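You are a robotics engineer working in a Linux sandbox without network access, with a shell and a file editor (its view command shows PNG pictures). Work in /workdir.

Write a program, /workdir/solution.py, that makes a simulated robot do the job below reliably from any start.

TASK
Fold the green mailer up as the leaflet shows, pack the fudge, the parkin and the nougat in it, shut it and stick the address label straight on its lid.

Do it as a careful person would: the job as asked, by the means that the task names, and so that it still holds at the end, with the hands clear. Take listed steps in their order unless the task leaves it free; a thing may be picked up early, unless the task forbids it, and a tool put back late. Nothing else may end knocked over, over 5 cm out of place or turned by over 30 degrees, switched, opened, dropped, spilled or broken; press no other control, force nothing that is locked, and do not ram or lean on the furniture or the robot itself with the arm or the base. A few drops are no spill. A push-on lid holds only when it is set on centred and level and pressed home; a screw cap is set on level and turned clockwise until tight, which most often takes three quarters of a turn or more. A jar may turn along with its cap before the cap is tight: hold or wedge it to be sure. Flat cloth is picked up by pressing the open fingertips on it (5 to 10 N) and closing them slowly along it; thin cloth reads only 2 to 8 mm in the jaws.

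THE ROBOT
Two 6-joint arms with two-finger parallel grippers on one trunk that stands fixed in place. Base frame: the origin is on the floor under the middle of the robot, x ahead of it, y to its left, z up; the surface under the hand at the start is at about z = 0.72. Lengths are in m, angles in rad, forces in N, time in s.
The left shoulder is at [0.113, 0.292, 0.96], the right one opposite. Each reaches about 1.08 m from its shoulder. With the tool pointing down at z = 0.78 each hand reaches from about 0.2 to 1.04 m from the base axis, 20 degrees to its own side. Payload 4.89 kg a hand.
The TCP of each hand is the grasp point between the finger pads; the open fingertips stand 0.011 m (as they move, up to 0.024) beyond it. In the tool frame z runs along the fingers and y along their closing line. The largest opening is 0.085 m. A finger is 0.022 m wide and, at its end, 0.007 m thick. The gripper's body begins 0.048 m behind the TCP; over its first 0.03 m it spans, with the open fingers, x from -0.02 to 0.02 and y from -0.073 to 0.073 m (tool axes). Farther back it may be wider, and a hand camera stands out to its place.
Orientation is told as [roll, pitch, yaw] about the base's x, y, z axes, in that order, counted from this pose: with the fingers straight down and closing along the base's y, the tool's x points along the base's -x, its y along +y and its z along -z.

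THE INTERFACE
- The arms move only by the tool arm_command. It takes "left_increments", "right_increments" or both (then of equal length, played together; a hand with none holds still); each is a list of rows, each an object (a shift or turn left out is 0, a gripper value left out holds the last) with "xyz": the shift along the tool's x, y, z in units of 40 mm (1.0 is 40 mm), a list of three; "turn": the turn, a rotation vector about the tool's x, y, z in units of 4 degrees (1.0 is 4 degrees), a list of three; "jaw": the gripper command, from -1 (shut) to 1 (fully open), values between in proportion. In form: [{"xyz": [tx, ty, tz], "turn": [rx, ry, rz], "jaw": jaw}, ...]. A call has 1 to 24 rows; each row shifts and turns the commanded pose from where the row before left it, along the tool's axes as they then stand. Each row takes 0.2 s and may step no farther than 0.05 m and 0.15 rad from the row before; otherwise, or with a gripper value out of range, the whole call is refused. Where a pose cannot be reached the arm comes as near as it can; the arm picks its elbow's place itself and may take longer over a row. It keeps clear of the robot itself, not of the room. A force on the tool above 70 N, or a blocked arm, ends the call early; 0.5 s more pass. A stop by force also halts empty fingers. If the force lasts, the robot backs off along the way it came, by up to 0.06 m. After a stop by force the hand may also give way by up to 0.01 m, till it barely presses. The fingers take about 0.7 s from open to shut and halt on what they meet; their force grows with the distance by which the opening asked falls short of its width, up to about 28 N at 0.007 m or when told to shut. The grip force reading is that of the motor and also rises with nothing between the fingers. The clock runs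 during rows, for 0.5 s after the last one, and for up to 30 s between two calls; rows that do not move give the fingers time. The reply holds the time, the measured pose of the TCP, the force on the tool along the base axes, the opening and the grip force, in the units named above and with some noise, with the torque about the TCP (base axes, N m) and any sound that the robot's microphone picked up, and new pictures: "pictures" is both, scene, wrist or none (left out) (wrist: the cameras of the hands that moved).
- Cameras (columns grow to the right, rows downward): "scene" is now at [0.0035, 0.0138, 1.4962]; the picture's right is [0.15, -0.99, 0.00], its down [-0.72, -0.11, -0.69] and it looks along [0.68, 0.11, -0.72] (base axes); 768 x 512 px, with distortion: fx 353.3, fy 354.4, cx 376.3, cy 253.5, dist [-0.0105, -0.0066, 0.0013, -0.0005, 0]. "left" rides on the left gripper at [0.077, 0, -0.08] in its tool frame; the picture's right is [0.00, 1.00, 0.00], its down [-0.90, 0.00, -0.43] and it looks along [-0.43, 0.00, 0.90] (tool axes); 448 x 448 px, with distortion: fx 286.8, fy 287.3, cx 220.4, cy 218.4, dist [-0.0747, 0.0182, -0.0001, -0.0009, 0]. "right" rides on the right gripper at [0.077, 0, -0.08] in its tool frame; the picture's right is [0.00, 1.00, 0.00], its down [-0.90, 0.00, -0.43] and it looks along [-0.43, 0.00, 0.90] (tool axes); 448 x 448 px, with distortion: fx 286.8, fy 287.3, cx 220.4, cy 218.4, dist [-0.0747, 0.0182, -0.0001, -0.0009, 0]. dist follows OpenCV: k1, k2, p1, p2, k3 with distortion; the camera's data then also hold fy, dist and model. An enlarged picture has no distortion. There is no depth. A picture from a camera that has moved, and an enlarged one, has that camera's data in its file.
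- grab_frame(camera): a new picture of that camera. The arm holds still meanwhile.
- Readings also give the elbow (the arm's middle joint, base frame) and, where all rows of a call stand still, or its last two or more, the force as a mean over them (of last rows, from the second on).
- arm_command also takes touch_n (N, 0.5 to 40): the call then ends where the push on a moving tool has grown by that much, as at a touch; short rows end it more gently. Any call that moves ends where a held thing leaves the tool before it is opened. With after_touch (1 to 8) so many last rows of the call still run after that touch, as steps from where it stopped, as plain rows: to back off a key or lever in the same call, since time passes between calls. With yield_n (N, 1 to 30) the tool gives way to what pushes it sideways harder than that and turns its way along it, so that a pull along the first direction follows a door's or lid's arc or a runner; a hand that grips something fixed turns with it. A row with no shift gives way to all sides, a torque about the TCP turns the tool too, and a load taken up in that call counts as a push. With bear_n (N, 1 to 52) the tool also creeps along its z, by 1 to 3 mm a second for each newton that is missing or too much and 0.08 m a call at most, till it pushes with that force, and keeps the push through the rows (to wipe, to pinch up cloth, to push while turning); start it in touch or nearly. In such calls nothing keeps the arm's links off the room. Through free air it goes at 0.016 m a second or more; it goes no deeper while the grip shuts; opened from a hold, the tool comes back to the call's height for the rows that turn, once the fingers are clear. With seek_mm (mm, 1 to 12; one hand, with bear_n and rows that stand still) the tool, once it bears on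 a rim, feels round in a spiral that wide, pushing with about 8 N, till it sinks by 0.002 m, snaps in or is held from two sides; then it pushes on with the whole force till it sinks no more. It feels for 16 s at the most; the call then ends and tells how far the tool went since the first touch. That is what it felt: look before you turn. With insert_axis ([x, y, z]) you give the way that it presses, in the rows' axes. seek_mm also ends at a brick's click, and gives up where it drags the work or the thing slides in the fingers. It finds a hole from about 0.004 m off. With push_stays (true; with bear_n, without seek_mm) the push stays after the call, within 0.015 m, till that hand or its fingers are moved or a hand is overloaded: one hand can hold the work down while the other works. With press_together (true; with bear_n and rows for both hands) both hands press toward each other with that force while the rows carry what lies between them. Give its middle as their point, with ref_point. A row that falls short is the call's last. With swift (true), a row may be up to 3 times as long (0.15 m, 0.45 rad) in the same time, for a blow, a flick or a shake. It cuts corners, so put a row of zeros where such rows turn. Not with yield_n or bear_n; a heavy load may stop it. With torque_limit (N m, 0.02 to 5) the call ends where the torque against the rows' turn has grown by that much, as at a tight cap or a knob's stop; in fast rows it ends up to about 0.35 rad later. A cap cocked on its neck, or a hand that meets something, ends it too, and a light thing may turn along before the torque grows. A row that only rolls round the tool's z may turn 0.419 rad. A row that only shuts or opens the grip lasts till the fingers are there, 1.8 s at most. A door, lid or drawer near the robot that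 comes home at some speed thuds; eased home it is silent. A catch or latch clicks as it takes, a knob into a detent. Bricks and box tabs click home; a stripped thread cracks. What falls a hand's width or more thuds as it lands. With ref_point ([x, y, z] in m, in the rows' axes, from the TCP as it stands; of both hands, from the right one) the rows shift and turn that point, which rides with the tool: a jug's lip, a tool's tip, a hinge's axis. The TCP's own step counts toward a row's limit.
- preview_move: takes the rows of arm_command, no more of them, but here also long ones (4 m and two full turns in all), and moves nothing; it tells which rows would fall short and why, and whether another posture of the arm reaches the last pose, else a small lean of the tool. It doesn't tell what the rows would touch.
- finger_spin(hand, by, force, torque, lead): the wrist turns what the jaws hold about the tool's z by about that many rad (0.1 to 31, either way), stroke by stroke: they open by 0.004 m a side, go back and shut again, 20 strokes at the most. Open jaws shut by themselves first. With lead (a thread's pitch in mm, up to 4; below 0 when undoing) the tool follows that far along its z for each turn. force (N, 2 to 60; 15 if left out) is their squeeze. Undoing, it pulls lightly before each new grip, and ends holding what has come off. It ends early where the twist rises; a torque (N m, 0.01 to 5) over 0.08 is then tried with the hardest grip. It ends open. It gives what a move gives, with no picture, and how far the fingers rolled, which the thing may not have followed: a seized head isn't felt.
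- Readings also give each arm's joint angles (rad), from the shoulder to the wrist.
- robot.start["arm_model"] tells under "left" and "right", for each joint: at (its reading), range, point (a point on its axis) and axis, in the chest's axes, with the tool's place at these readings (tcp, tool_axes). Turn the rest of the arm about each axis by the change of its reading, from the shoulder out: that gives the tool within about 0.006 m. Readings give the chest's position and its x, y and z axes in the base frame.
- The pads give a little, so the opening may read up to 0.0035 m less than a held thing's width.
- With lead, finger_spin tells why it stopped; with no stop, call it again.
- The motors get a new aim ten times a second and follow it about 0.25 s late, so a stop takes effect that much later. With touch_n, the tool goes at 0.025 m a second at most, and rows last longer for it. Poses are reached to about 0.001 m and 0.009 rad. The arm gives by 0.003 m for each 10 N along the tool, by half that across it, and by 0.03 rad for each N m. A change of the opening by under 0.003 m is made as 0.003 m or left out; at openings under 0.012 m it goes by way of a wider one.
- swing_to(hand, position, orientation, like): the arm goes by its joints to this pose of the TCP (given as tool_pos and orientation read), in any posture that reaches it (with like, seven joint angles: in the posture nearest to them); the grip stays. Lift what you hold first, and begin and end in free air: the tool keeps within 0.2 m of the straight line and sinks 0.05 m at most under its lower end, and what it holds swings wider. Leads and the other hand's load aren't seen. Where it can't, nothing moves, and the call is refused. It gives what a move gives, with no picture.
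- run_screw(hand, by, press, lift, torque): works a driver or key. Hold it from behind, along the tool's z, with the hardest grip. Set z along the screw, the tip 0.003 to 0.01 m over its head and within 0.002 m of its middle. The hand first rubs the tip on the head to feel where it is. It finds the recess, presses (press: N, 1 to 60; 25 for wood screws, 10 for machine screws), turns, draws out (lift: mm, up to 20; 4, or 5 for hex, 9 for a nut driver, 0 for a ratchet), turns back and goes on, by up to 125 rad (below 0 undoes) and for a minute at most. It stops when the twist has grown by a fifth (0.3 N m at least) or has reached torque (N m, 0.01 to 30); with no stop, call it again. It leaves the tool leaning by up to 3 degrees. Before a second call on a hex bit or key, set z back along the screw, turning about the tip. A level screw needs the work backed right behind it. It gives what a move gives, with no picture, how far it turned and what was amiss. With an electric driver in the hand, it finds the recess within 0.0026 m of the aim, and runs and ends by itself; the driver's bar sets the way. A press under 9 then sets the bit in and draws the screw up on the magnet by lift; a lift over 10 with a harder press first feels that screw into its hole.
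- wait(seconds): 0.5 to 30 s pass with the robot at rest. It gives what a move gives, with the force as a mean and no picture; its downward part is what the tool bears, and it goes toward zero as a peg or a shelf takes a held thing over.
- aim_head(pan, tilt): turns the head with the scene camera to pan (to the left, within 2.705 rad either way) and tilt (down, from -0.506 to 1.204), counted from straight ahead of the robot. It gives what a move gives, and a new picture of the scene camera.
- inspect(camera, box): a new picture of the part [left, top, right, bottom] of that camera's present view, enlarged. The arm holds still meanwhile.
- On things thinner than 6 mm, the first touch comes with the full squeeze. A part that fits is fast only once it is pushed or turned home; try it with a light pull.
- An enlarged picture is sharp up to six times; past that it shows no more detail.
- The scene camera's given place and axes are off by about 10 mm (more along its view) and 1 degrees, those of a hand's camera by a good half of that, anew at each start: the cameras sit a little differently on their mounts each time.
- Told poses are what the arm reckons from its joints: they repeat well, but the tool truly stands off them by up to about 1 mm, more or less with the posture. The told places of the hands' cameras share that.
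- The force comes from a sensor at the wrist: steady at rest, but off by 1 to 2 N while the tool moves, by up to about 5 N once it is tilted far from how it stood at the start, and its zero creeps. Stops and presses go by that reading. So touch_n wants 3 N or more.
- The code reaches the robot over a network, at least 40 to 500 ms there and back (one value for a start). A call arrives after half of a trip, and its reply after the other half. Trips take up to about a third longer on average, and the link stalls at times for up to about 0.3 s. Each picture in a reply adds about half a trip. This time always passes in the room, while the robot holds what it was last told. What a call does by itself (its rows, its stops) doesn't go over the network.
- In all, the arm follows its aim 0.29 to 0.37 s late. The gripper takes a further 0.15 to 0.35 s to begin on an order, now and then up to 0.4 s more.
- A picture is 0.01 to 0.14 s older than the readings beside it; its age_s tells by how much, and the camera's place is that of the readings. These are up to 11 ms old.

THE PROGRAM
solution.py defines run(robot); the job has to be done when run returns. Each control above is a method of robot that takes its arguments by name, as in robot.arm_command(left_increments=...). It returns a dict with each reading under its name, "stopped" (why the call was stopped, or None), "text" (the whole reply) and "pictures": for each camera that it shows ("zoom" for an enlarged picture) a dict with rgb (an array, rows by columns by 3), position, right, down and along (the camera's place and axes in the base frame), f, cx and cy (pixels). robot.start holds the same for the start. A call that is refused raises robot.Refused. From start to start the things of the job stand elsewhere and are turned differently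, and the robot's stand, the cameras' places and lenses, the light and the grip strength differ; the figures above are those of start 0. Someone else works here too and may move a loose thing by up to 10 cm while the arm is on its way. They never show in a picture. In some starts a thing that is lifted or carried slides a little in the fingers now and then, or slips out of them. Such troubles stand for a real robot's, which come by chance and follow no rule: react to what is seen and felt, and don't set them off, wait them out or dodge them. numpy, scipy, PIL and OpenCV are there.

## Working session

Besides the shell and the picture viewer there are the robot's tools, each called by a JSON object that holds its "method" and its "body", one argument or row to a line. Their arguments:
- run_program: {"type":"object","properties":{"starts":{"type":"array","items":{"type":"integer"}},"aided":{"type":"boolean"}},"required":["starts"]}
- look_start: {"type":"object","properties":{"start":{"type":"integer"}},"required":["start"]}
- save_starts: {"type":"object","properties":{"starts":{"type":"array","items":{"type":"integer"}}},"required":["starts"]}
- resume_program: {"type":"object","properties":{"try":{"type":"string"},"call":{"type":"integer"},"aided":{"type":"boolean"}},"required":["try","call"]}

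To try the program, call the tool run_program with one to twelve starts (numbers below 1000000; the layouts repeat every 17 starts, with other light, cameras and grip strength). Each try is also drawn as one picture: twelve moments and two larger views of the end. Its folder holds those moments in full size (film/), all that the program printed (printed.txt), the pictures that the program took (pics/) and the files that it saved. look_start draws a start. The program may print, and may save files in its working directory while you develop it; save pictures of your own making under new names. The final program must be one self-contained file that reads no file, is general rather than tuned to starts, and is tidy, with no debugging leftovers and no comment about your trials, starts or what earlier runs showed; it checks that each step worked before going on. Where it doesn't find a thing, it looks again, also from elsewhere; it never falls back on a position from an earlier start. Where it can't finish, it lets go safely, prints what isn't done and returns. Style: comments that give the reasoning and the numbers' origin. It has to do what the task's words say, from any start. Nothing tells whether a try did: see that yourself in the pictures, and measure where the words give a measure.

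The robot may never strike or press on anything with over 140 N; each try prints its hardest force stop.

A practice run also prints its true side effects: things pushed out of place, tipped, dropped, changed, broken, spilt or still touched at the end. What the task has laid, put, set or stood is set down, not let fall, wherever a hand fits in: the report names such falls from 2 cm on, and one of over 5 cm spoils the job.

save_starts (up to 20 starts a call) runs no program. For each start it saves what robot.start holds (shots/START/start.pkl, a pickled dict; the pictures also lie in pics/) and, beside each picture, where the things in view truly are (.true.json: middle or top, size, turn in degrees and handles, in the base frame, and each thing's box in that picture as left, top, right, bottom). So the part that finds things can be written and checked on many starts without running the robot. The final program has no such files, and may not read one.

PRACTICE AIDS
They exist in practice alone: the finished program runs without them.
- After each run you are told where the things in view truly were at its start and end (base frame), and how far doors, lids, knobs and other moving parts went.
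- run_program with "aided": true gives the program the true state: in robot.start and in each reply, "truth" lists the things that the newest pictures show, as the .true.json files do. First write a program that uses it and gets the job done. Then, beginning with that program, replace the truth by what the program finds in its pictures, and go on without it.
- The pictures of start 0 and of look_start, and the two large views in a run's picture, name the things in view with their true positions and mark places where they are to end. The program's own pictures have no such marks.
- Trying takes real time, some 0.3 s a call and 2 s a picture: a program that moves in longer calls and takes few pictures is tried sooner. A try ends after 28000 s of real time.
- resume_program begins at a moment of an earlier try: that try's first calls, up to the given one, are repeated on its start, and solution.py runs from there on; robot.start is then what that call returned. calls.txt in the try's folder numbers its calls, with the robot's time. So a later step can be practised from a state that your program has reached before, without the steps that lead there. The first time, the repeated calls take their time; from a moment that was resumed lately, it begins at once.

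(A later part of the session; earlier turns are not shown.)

View /workdir/tmp/m0.png

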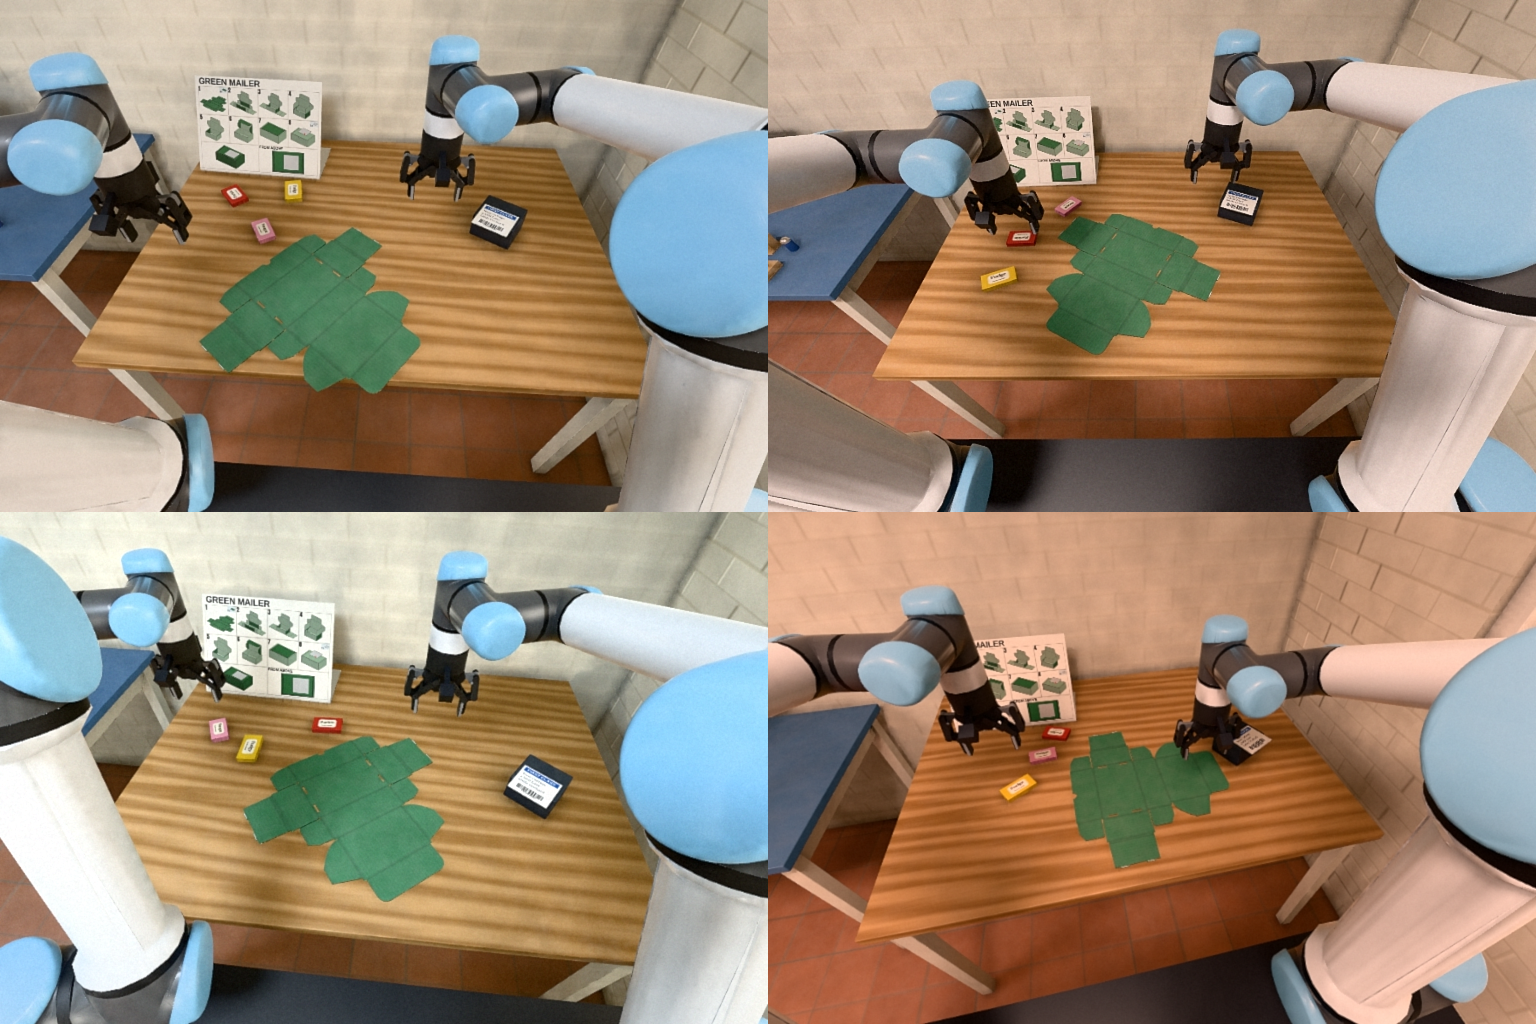

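View /workdir/tmp/m1.png

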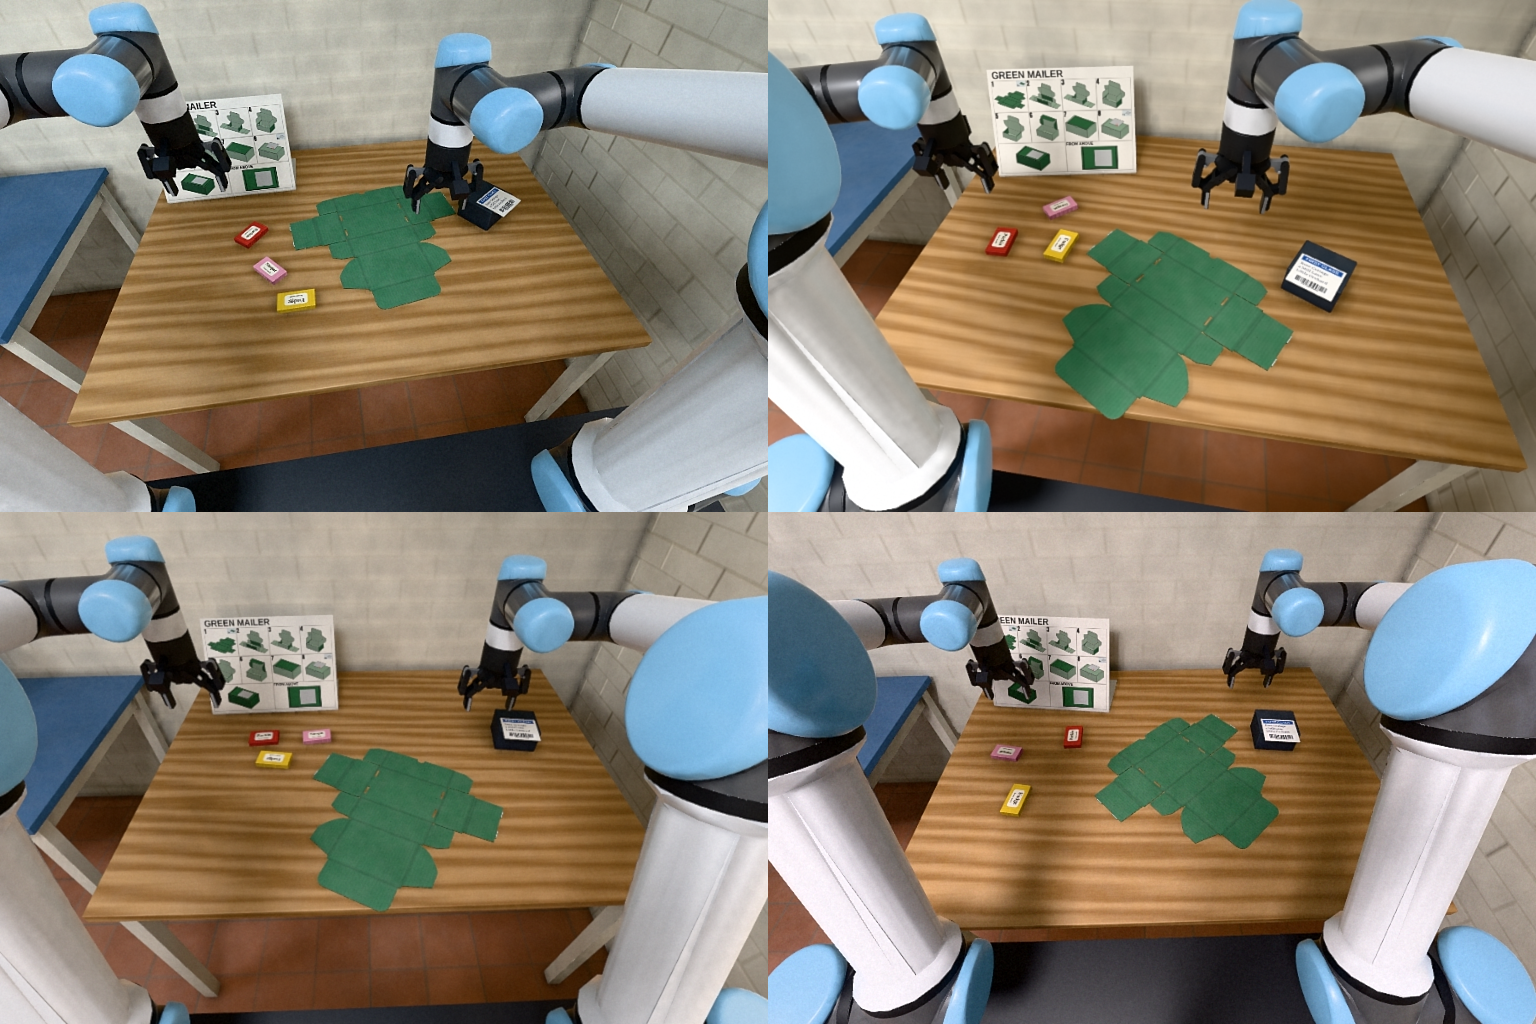

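View /workdir/tmp/m2.png

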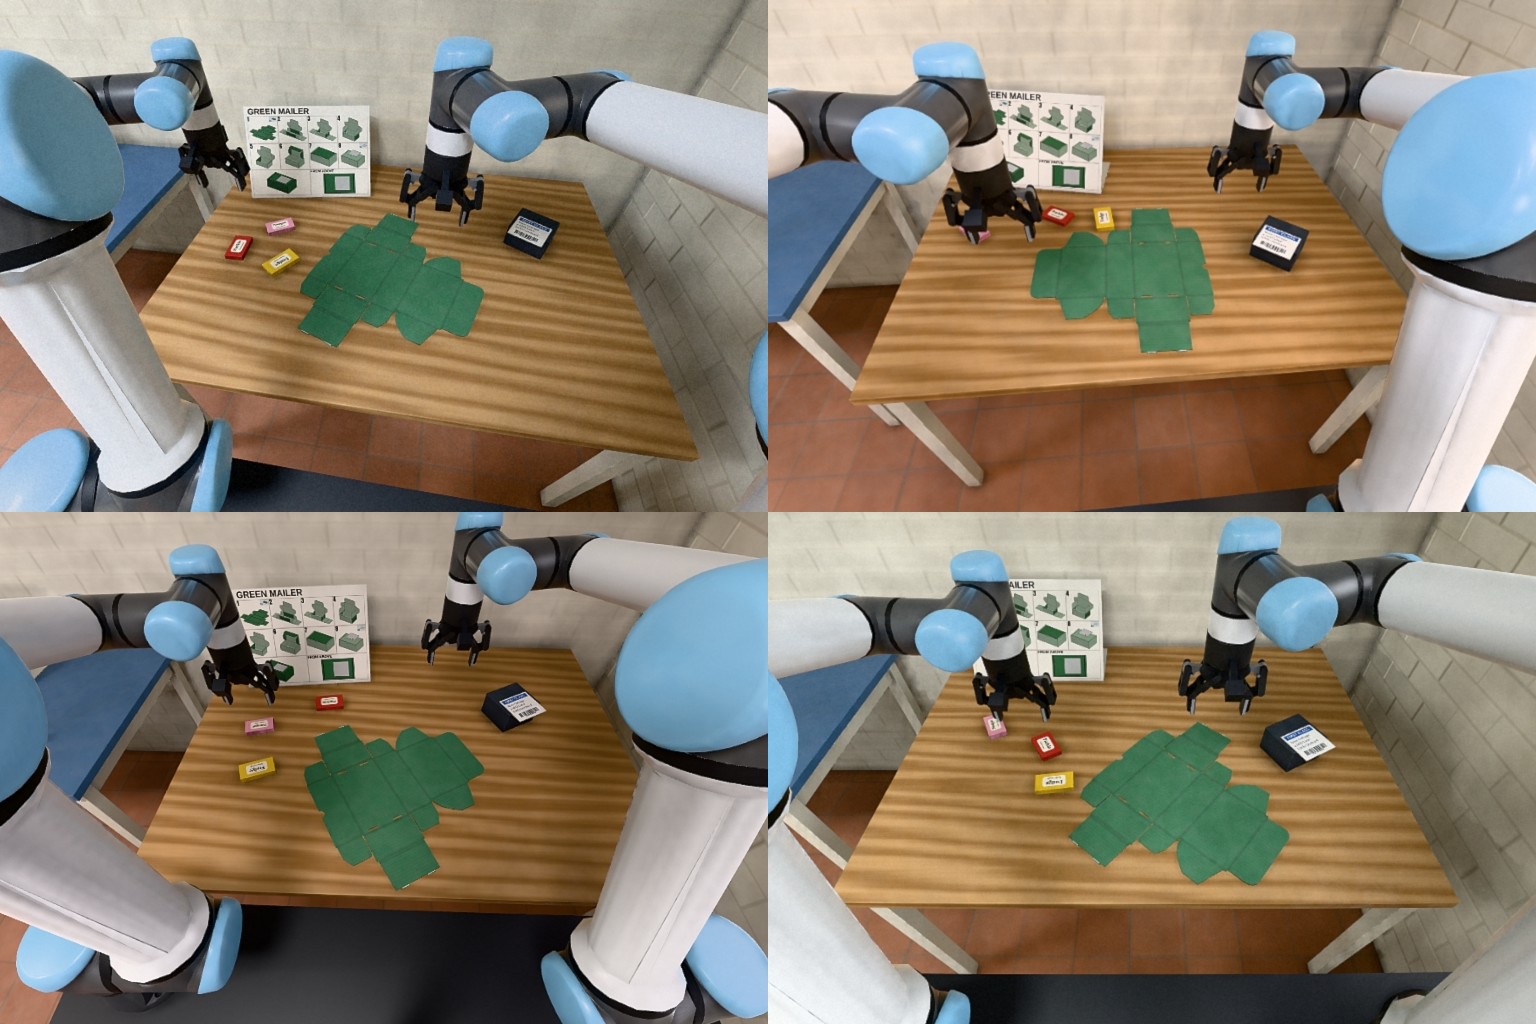

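View /workdir/tmp/m3.png

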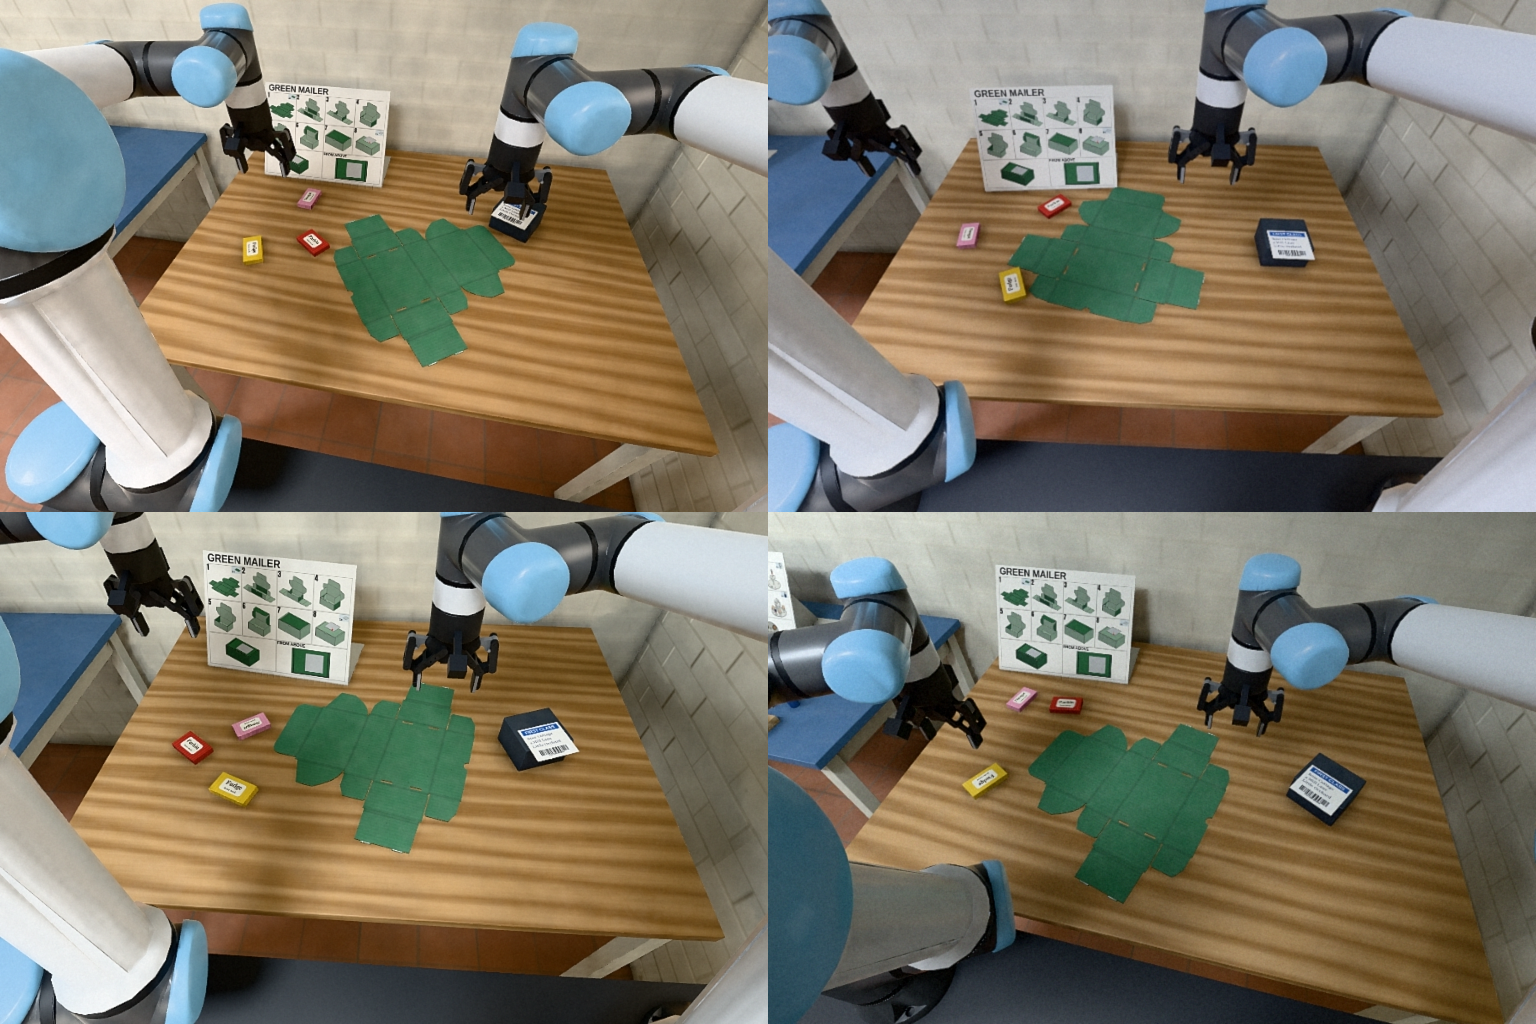

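```bash
cd /workdir; cat > solution.py <<'E'
import numpy as np, json
def run(robot):
    print(robot.start.keys())
    print([m for m in dir(robot) if not m.startswith('_')])
    r=robot.inspect(camera='scene',box=[195,30,370,180])
    print(r['text'])
    print({k:(v if k!='rgb' else v.shape) for k,v in r['pictures']['zoom'].items()})
    for b in [[200,50,285,135],[275,55,360,140],[205,110,290,175],[275,110,360,175],[490,185,590,270],[390,90,510,190],[265,165,485,350]]:
        r=robot.inspect(camera='scene',box=b)
    for t in r['truth']: print(t)
E
```

```text
(no output)
```

{"method": "run_program", "body": {
  "starts": [15],
  "aided": true
}}

```text
start 15: the program ran to its end; ended at 2 s after 8 calls; force stops 0; side effects: none; picture: runs/002_start15/film.png
truly, at the start (base frame, m): green mailer middle [0.652, -0.033, 0.721], turned -13.0 degrees; fudge middle [0.522, 0.362, 0.728], turned -112.0 degrees; green mailer inside top [0.653, -0.029, 0.723], turned -13.0 degrees; parkin middle [0.638, 0.496, 0.728], turned -125.0 degrees; nougat middle [0.715, 0.37, 0.728], turned 125.0 degrees; address label middle [0.645, -0.332, 0.795], turned -70.0 degrees; green mailer left front ear middle [0.504, -0.1, 0.721], turned to -0.0 degrees (shut 90.0, open 0.0); green mailer left outer wall middle [0.516, -0.001, 0.721], turned to 0.0 degrees (shut 90.0, open 0.0); green mailer front wall middle [0.629, -0.131, 0.721], turned to 0.0 degrees (shut 90.0, open 0.0); green mailer left wall top middle [0.477, 0.008, 0.721], turned to 0.0 degrees (shut 90.0, open 0.0); green mailer left inner wall middle [0.439, 0.017, 0.721], turned to 0.0 degrees (shut 90.0, open 0.0); green mailer left back ear middle [0.549, 0.093, 0.721], turned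 to 0.0 degrees (shut 90.0, open 0.0); green mailer back wall middle [0.675, 0.065, 0.721], turned to -0.0 degrees (shut 90.0, open 0.0); green mailer right front ear middle [0.755, -0.159, 0.721], turned to -0.0 degrees (shut 90.0, open 0.0); green mailer right outer wall middle [0.788, -0.065, 0.721], turned to 0.0 degrees (shut 90.0, open 0.0); label feeder middle [0.68, -0.32, 0.757], turned -70.0 degrees
truly, at the end (base frame, m): green mailer middle [0.652, -0.033, 0.721], turned -13.0 degrees; fudge middle [0.522, 0.362, 0.728], turned -112.0 degrees; green mailer inside top [0.653, -0.029, 0.723], turned -13.0 degrees; parkin middle [0.638, 0.496, 0.728], turned -125.0 degrees; nougat middle [0.715, 0.37, 0.728], turned 125.0 degrees; address label middle [0.645, -0.332, 0.795], turned -70.0 degrees; green mailer left front ear middle [0.504, -0.1, 0.721], turned to -0.0 degrees (shut 90.0, open 0.0); green mailer left outer wall middle [0.516, -0.001, 0.721], turned to 0.0 degrees (shut 90.0, open 0.0); green mailer front wall middle [0.629, -0.131, 0.721], turned to 0.0 degrees (shut 90.0, open 0.0); green mailer left wall top middle [0.477, 0.008, 0.721], turned to 0.0 degrees (shut 90.0, open 0.0); green mailer left inner wall middle [0.439, 0.017, 0.721], turned to 0.0 degrees (shut 90.0, open 0.0); green mailer left back ear middle [0.549, 0.093, 0.721], turned to 0.0 degrees (shut 90.0, open 0.0); green mailer back wall middle [0.675, 0.065, 0.721], turned to -0.0 degrees (shut 90.0, open 0.0); green mailer right front ear middle [0.755, -0.159, 0.721], turned to -0.0 degrees (shut 90.0, open 0.0); green mailer right outer wall middle [0.788, -0.065, 0.721], turned to 0.0 degrees (shut 90.0, open 0.0); label feeder middle [0.68, -0.32, 0.757], turned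 -70.0 degrees
truly, parts that move: green mailer left front ear turns from 90 (shut) to 0 (open) degrees: -0 at the start, -0 to -0 on the way, -0 at the end; green mailer left outer wall turns from 90 (shut) to 0 (open) degrees: 0 at the start, 0 to 0 on the way, 0 at the end; green mailer front wall turns from 90 (shut) to 0 (open) degrees: 0 at the start, 0 to 0 on the way, 0 at the end; green mailer left wall top turns from 90 (shut) to 0 (open) degrees: 0 at the start, 0 to 0 on the way, 0 at the end; green mailer left inner wall turns from 90 (shut) to 0 (open) degrees: 0 at the start, 0 to 0 on the way, 0 at the end; green mailer left back ear turns from 90 (shut) to 0 (open) degrees: 0 at the start, 0 to 0 on the way, 0 at the end; green mailer back wall turns from 90 (shut) to 0 (open) degrees: -0 at the start, -0 to -0 on the way, -0 at the end; green mailer right front ear turns from 90 (shut) to 0 (open) degrees: -0 at the start, -0 to -0 on the way, -0 at the end
': 'green mailer inside', 'top': [0.653, -0.029, 0.723], 'size': [0.162, 0.101], 'yaw': -13.0}
{'name': 'parkin', 'centre': [0.638, 0.496, 0.728], 'size': [0.088, 0.055, 0.016], 'yaw': -125.0, 'tilt': 0, 'foot_top_z': [0.72, 0.736]}
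{'name': 'nougat', 'centre': [0.715, 0.37, 0.728], 'size': [0.085, 0.048, 0.016], 'yaw': 125.0, 'tilt': 0, 'foot_top_z': [0.72, 0.736]}
{'name': 'address label', 'centre': [0.645, -0.332, 0.795], 'size': [0.1, 0.092, 0.0], 'yaw': -70.0, 'tilt': 0, 'foot_top_z': [0.794, 0.796]}
{'name': 'green mailer left front ear', 'centre': [0.504, -0.1, 0.721], 'handles': [[0.482, -0.091, 0.721]], 'moves': 'turns', 'axis': [0.23, 0.97, 0.0], 'pivot': [0.532, -0.109, 0.721], 'now': -0.0, 'shut_open': [90.0, 0.0]}
{'name': 'green mailer left outer wall', 'centre': [0.516, -0.001, 0.721], 'moves': 'turns', 'axis': [0.23, 0.97, 0.0], 'pivot': [0.551, -0.009, 0.721], 'now': 0.0, 'shut_open': [90.0, 0.0]}
{'name': 'green mailer front wall', 'centre': [0.629, -0.131, 0.721], 'moves': 'turns', 'axis': [-0.97, 0.23, 0.0], 'pivot': [0.637, -0.095, 0.721], 'now': 0.0, 'shut_open': [90.0, 0.0]}
{'name': 'green mailer left wall top', 'centre': [0.477, 0.008, 0.721], 'moves': 'turns', 'axis': [0.23, 0.97, 0.0], 'pivot': [0.48, 0.007, 0.721], 'now': 0.0, 'shut_open': [90.0, 0.0]}
{'name': 'green mailer left inner wall', 'centre': [0.439, 0.017, 0.721], 'handles': [[0.411, 0.024, 0.721]], 'moves': 'turns', 'axis': [0.23, 0.97, 0.0], 'pivot': [0.474, 0.009, 0.721], 'now': 0.0, 'shut_open': [90.0, 0.0]}
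{'name': 'green mailer left back ear', 'centre': [0.549, 0.093, 0.721], 'handles': [[0.526, 0.094, 0.721]], 'moves': 'turns', 'axis': [0.23, 0.97, 0.0], 'pivot': [0.578, 0.088, 0.721], 'now': 0.0, 'shut_open': [90.0, 0.0]}
{'name': 'green mailer back wall', 'centre': [0.675, 0.065, 0.721], 'moves': 'turns', 'axis': [0.97, -0.23, 0.0], 'pivot': [0.667, 0.029, 0.721], 'now': -0.0, 'shut_open': [90.0, 0.0]}
{'name': 'green mailer right front ear', 'centre': [0.755, -0.159, 0.721], 'handles': [[0.778, -0.161, 0.721]], 'moves': 'turns', 'axis': [-0.23, -0.97, 0.0], 'pivot': [0.726, -0.155, 0.721], 'now': -0.0, 'shut_open': [90.0, 0.0]}
{'name': 'green mailer right outer wall', 'centre': [0.788, -0.065, 0.721], 'moves': 'turns', 'axis': [-0.23, -0.97, 0.0], 'pivot': [0.753, -0.057, 0.721], 'now': 0.0, 'shut_open': [90.0, 0.0]}
{'name': 'label feeder', 'centre': [0.68, -0.32, 0.757], 'size': [0.12, 0.118, 0.075], 'yaw': -70.0, 'tilt': 0, 'foot_top_z': [0.72, 0.795]}
```

```bash
cd /workdir; ls runs runs/*/ runs/*/pics; head -c 3000 runs/002_start15/printed.txt; cat runs/002_start15/calls.txt
```

```text
runs:
002_start15

runs/002_start15/:
calls.txt
film
film.png
pics
printed.txt
solution.py

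runs/002_start15/pics:
000_left.json
000_left.png
000_right.json
000_right.png
000_scene.json
000_scene.png
001_zoom.json
001_zoom.png
002_zoom.json
002_zoom.png
003_zoom.json
003_zoom.png
004_zoom.json
004_zoom.png
005_zoom.json
005_zoom.png
006_zoom.json
006_zoom.png
007_zoom.json
007_zoom.png
008_zoom.json
008_zoom.png
dict_keys(['stopped', 'text', 't', 'left_tool_pos', 'left_orientation', 'left_wrist_force', 'left_ft_torque', 'left_opening', 'left_finger_force', 'left_joint angles', 'left_elbow', 'right_tool_pos', 'right_orientation', 'right_wrist_force', 'right_ft_torque', 'right_opening', 'right_finger_force', 'right_joint angles', 'right_elbow', 'chest position', 'chest axes', 'head pan, tilt', 'truth', 'pictures', 'arm_model'])
['Refused', 'start']
3.38 times; it has an f, cx and cy of its own
{'position': array([-1.4000e-03,  5.2000e-03,  1.4881e+00]), 'right': array([ 0.0614, -0.9981,  0.    ]), 'down': array([-0.7826, -0.0482, -0.6207]), 'along': array([ 0.6195,  0.0381, -0.7841]), 'f': 1416.5, 'cx': 703.1, 'cy': 759.9, 'age_s': 0.041, 'rgb': (512, 768, 3)}
{'name': 'green mailer', 'centre': [0.652, -0.033, 0.721], 'size': [0.206, 0.128, 0.003], 'yaw': -13.0, 'tilt': 0, 'foot_top_z': [0.72, 0.723]}
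{'name': 'fudge', 'centre': [0.522, 0.362, 0.728], 'size': [0.095, 0.052, 0.016], 'yaw': -112.0, 'tilt': 0, 'foot_top_z': [0.72, 0.736]}
{'name': 'green mailer inside', 'top': [0.653, -0.029, 0.723], 'size': [0.162, 0.101], 'yaw': -13.0}
{'name': 'parkin', 'centre': [0.638, 0.496, 0.728], 'size': [0.088, 0.055, 0.016], 'yaw': -125.0, 'tilt': 0, 'foot_top_z': [0.72, 0.736]}
{'name': 'nougat', 'centre': [0.715, 0.37, 0.728], 'size': [0.085, 0.048, 0.016], 'yaw': 125.0, 'tilt': 0, 'foot_top_z': [0.72, 0.736]}
{'name': 'address label', 'centre': [0.645, -0.332, 0.795], 'size': [0.1, 0.092, 0.0], 'yaw': -70.0, 'tilt': 0, 'foot_top_z': [0.794, 0.796]}
{'name': 'green mailer left front ear', 'centre': [0.504, -0.1, 0.721], 'handles': [[0.482, -0.091, 0.721]], 'moves': 'turns', 'axis': [0.23, 0.97, 0.0], 'pivot': [0.532, -0.109, 0.721], 'now': -0.0, 'shut_open': [90.0, 0.0]}
{'name': 'green mailer left outer wall', 'centre': [0.516, -0.001, 0.721], 'moves': 'turns', 'axis': [0.23, 0.97, 0.0], 'pivot': [0.551, -0.009, 0.721], 'now': 0.0, 'shut_open': [90.0, 0.0]}
{'name': 'green mailer front wall', 'centre': [0.629, -0.131, 0.721], 'moves': 'turns', 'axis': [-0.97, 0.23, 0.0], 'pivot': [0.637, -0.095, 0.721], 'now': 0.0, 'shut_open': [90.0, 0.0]}
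{'name': 'green mailer left wall top', 'centre': [0.477, 0.008, 0.721], 'moves': 'turns', 'axis': [0.23, 0.97, 0.0], 'pivot': [0.48, 0.007, 0.721], 'now': 0.0, 'shut_open': [90.0, 0.0]}
{'name': 'green mailer left inner wall', 'centre': [0.439, 0.017, 0.721], 'handles': [[0.411, 0.024, 0.721]], 'moves': 'turns', 'axis': [0.23, 0.97, 0.0], 'pivot': [0.474, 0.009, 0.721], 'now': 0.0, 'shut_open': [90.0, 0.0]}
{'name': 'green mailer left back ear', 'centre': [0.549, 0.093, 0.721], 'handles': [[0.526, 0.094, 0.721]], 'moves': 'turns', 'axis': [0.23, 0.97, 0.0], 'pivot': [0.578, 0.088, 0.721], 'now': 0.0, 'shut_open': [90.0, 0.0]}
{'name': 'green mailer back wall', 'centre': [0.675, 0.065, 0.721], 'moves': 'turns', 'axis': [0.97, -0.23, 0.0], 'pivot': [0.667, 0.029, 0.721], 'now': -0.0, 'shut_open': [90.0, 0.0]}
{'name': 'green ma1 0.1 s inspect
2 0.4 s inspect
3 0.7 s inspect
4 1.0 s inspect
5 1.3 s inspect
6 1.6 s inspect
7 1.9 s inspect
8 2.2 s inspect
```

```bash
cd /workdir; cat > mont.py <<'E'
import sys
from PIL import Image, ImageDraw
# usage: mont.py out cols width files...
out,cols,w=sys.argv[1],int(sys.argv[2]),int(sys.argv[3]); fs=sys.argv[4:]
ims=[Image.open(f).convert('RGB') for f in fs]
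ims=[i.resize((w,int(i.height*w/i.width)),Image.LANCZOS) for i in ims]
h=max(i.height for i in ims); rows=(len(ims)+cols-1)//cols
M=Image.new('RGB',(w*cols,h*rows))
for k,(i,f) in enumerate(zip(ims,fs)):
    ImageDraw.Draw(i).text((2,2),f.split('/')[-1],fill=(255,255,0))
    M.paste(i,((k%cols)*w,(k//cols)*h))
M.save(out)
E
P=runs/002_start15/pics; python3 mont.py tmp/a.png 2 768 $P/002_zoom.png $P/003_zoom.png $P/004_zoom.png $P/005_zoom.png;  python3 mont.py tmp/b.png 2 768 $P/001_zoom.png $P/006_zoom.png $P/007_zoom.png $P/008_zoom.png
```

```text
(no output)
```

View /workdir/tmp/a.png

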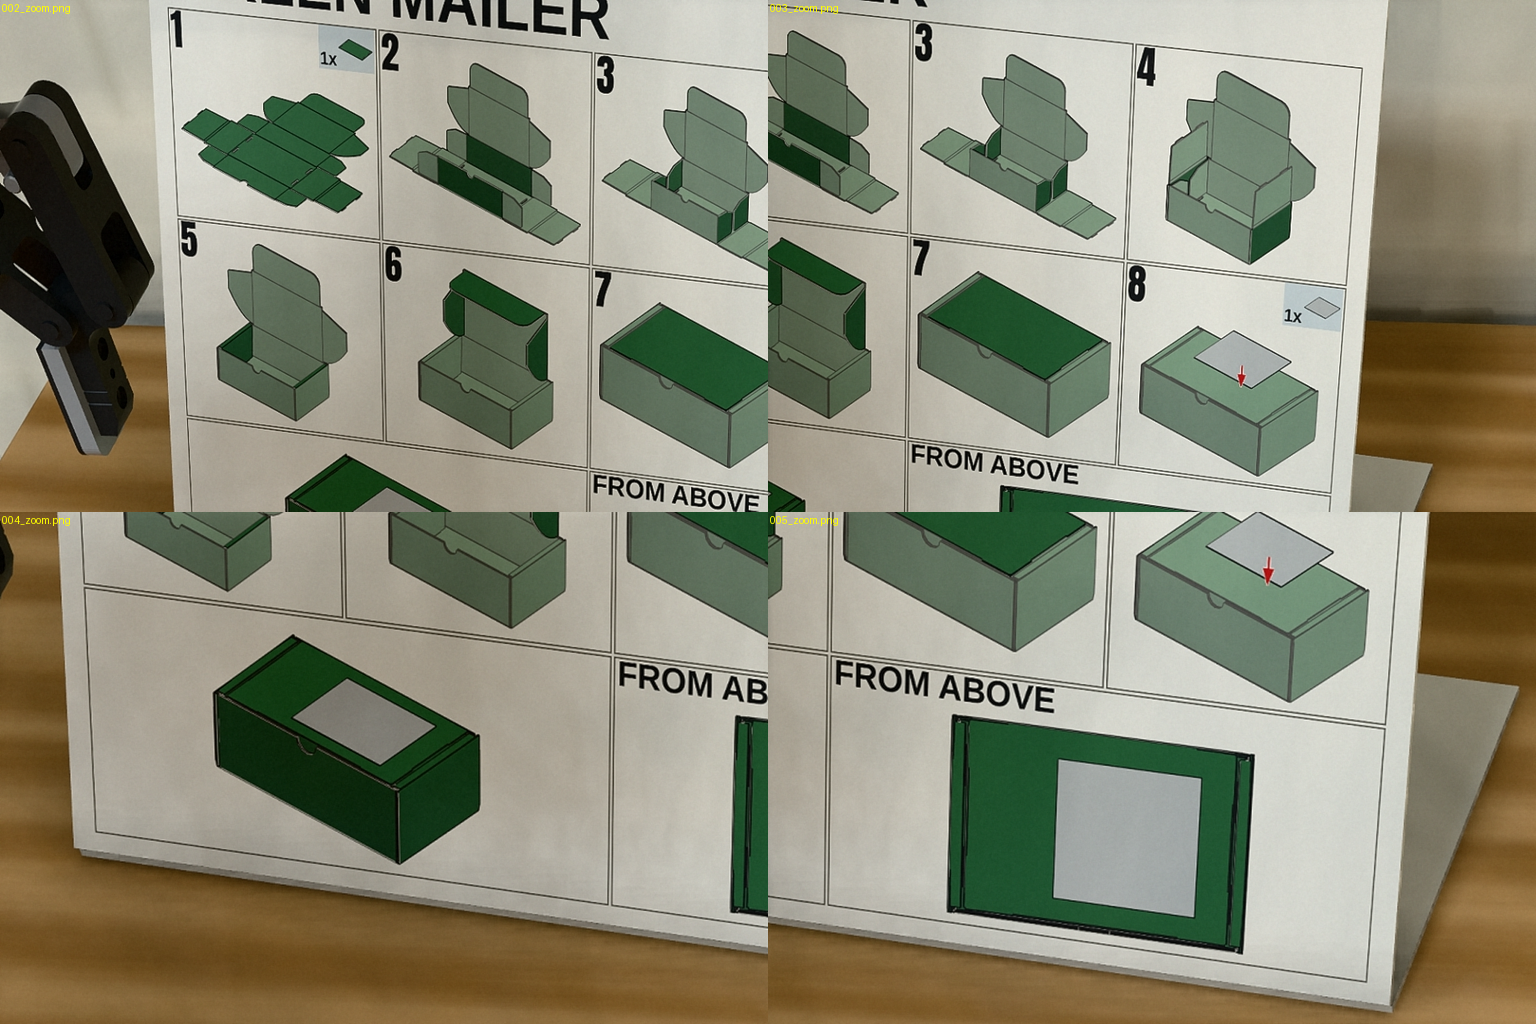

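View /workdir/tmp/b.png

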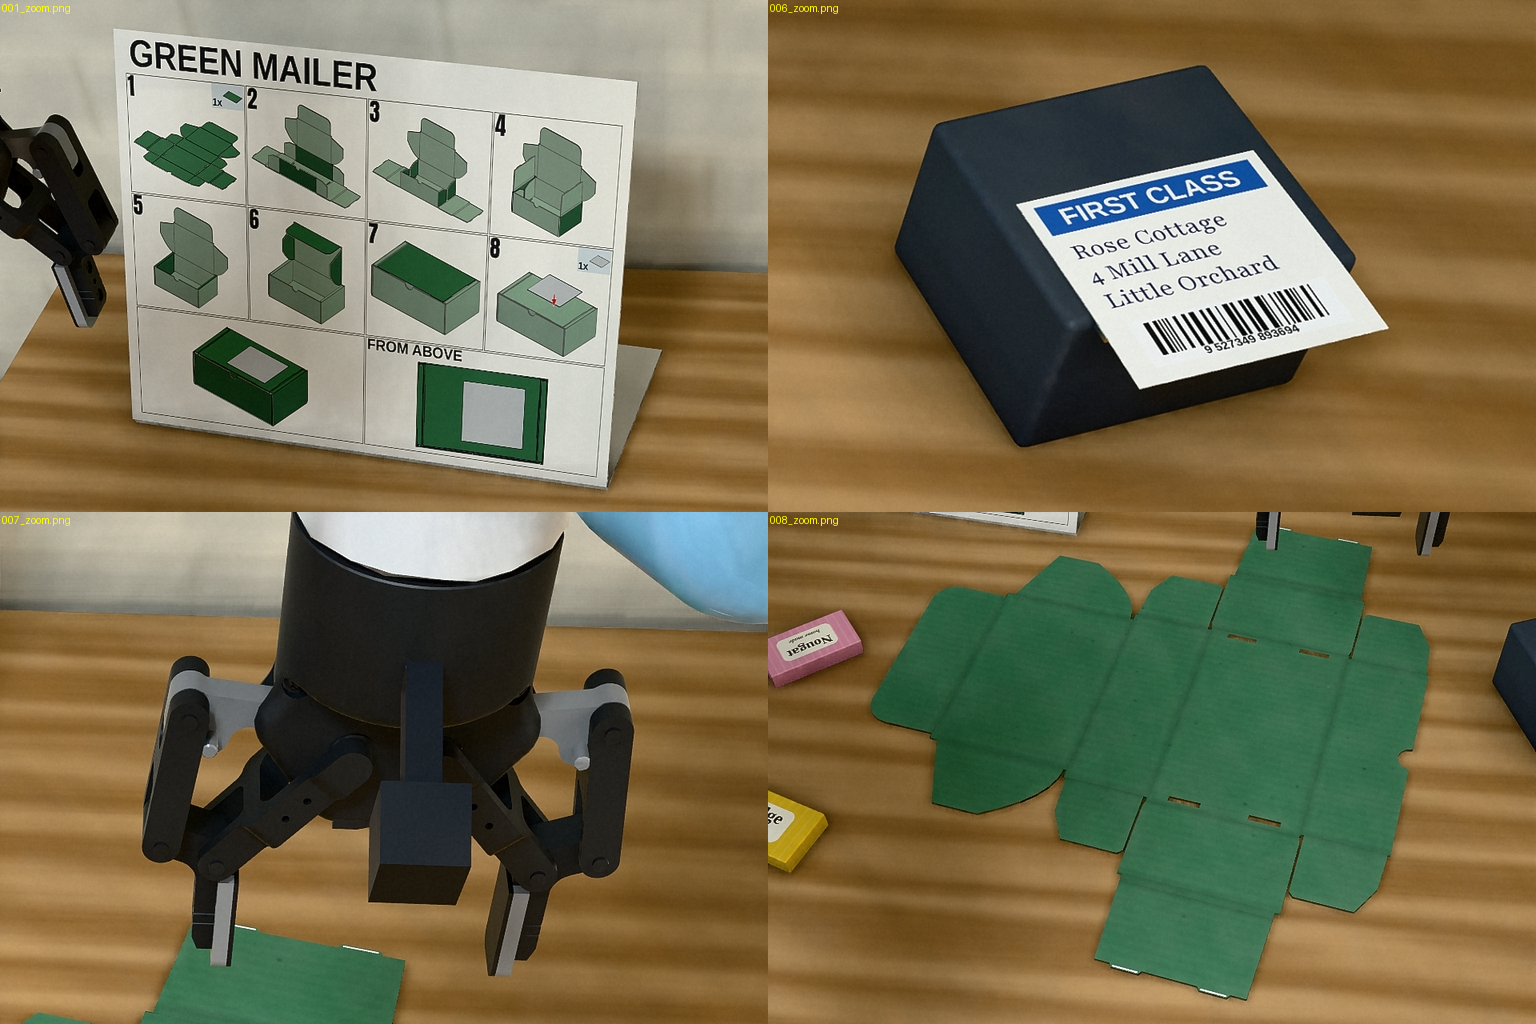

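```bash
cd /workdir
python3 -c "
import json,glob,numpy as np,collections
D=collections.defaultdict(list)
for i in range(17):
    th={}
    for f in glob.glob(f'shots/{i}/pics/*.true.json'):
        for t in json.load(open(f))['things']: th[t['name']]=t
    m=th['green mailer']; c=np.array(m['centre'])
    # refine yaw
    a=np.radians(m['yaw']); 
    es=[];ws=[]
    for n,off in [('right inner wall',0),('left inner wall',np.pi),('lid',np.pi/2),('right outer wall',0),('left outer wall',np.pi),('front wall',-np.pi/2),('back wall',np.pi/2)]:
        if 'green mailer '+n in th:
            d=np.array(th['green mailer '+n]['centre'])-c
            es.append((np.arctan2(d[1],d[0])-off-a+np.pi)%(2*np.pi)-np.pi); ws.append(d@d)
    a+=np.average(es,weights=ws)
    R=np.array([[np.cos(a),-np.sin(a),0],[np.sin(a),np.cos(a),0],[0,0,1]])
    for n,t in th.items():
        if 'pivot' in t:
            D[n].append(np.r_[(np.array(t['centre'])-c)@R,(np.array(t['pivot'])-c)@R,(np.array(t.get('handles',[c])[0])-c)@R,t['shut_open']])
        elif 'size' not in t: print(t)
    if 'label feeder' in th:
        f=th['label feeder'];a=np.radians(f['yaw']);R=np.array([[np.cos(a),-np.sin(a),0],[np.sin(a),np.cos(a),0],[0,0,1]])
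        print((np.array(th['address label']['centre'])-f['centre'])@R)
np.set_printoptions(suppress=True,precision=1,linewidth=200)
for n in sorted(D): print(n,len(D[n]),np.mean(D[n],0)[[0,1,3,4,6,7]]*1000)
"
cat > tmp/rect.py <<'E'
import json,numpy as np,cv2
c=json.load(open('runs/002_start15/pics/008_zoom.json')); im=cv2.imread('runs/002_start15/pics/008_zoom.png')
print(c)
a=np.radians(-13.2);s=2000
u,v=np.meshgrid(np.arange(1160),np.arange(1080)); x=(u-580)/s; y=0.36-v/s
P=np.stack([0.652+x*np.cos(a)-y*np.sin(a),-0.033+x*np.sin(a)+y*np.cos(a),0*x+0.723],-1)-c['position']
z=P@c['along']; o=cv2.remap(im,(c['cx']+c['f']*(P@c['right'])/z).astype('f4'),(c['cy']+c['f']*(P@c['down'])/z).astype('f4'),cv2.INTER_CUBIC)
cv2.imwrite('tmp/a.png',o)
E
python3 tmp/rect.py
```

```text
[ 0.00113018 -0.03710421  0.038     ]
[-0.00045357 -0.03733355  0.038     ]
[-0.00021506 -0.0362209   0.038     ]
[ 0.00037593 -0.0370116   0.038     ]
[-0.00069439 -0.03699348  0.038     ]
[-0.00043424 -0.0360529   0.038     ]
green mailer back wall 14 [ -0.1 100.7   0.   64.    0.    0. ]
green mailer front wall 13 [  -0.2 -100.3   -0.2  -63.8    0.     0. ]
green mailer left back ear 9 [-128.8   99.3  -99.6  101.3 -152.    95.3]
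green mailer left front ear 11 [-128.9  -99.2 -100.  -101.3 -151.9  -95.2]
green mailer left inner wall 10 [-219.2    0.1 -183.     0.1 -247.2    0.1]
green mailer left lid wing 11 [-119.6  199.9  -92.1  197.7 -148.1  212.5]
green mailer left outer wall 10 [-140.    -0.1 -103.4    0.     0.     0. ]
green mailer left wall top 10 [-179.9    0.1 -176.4    0.1    0.     0. ]
green mailer lid 11 [ -0.1 199.6  -0.1 137.    0.    0. ]
green mailer right back ear 10 [128.7  99.3  99.8 101.2 151.9  95.3]
green mailer right front ear 12 [ 128.8  -99.    99.8 -101.2  151.8  -95.2]
green mailer right inner wall 9 [219.   -0.  183.    0.  247.3  -0. ]
green mailer right lid wing 8 [119.4 200.1  91.8 198.  147.8 212.6]
green mailer right outer wall 10 [140.1   0.1 103.2   0.2   0.    0. ]
green mailer right wall top 10 [179.5  -0.  176.3  -0.    0.    0. ]
green mailer tuck flap 6 [ -0.1 294.9  -0.1 261.7   0.1 319.8]
{'position': [-0.0014, 0.0052, 1.4881], 'right': [0.0614, -0.9981, 0.0], 'down': [-0.7826, -0.0482, -0.6207], 'along': [0.6195, 0.0381, -0.7841], 'f': 1161.4, 'cx': 387.3, 'cy': 245.0, 'age_s': 0.038}
```

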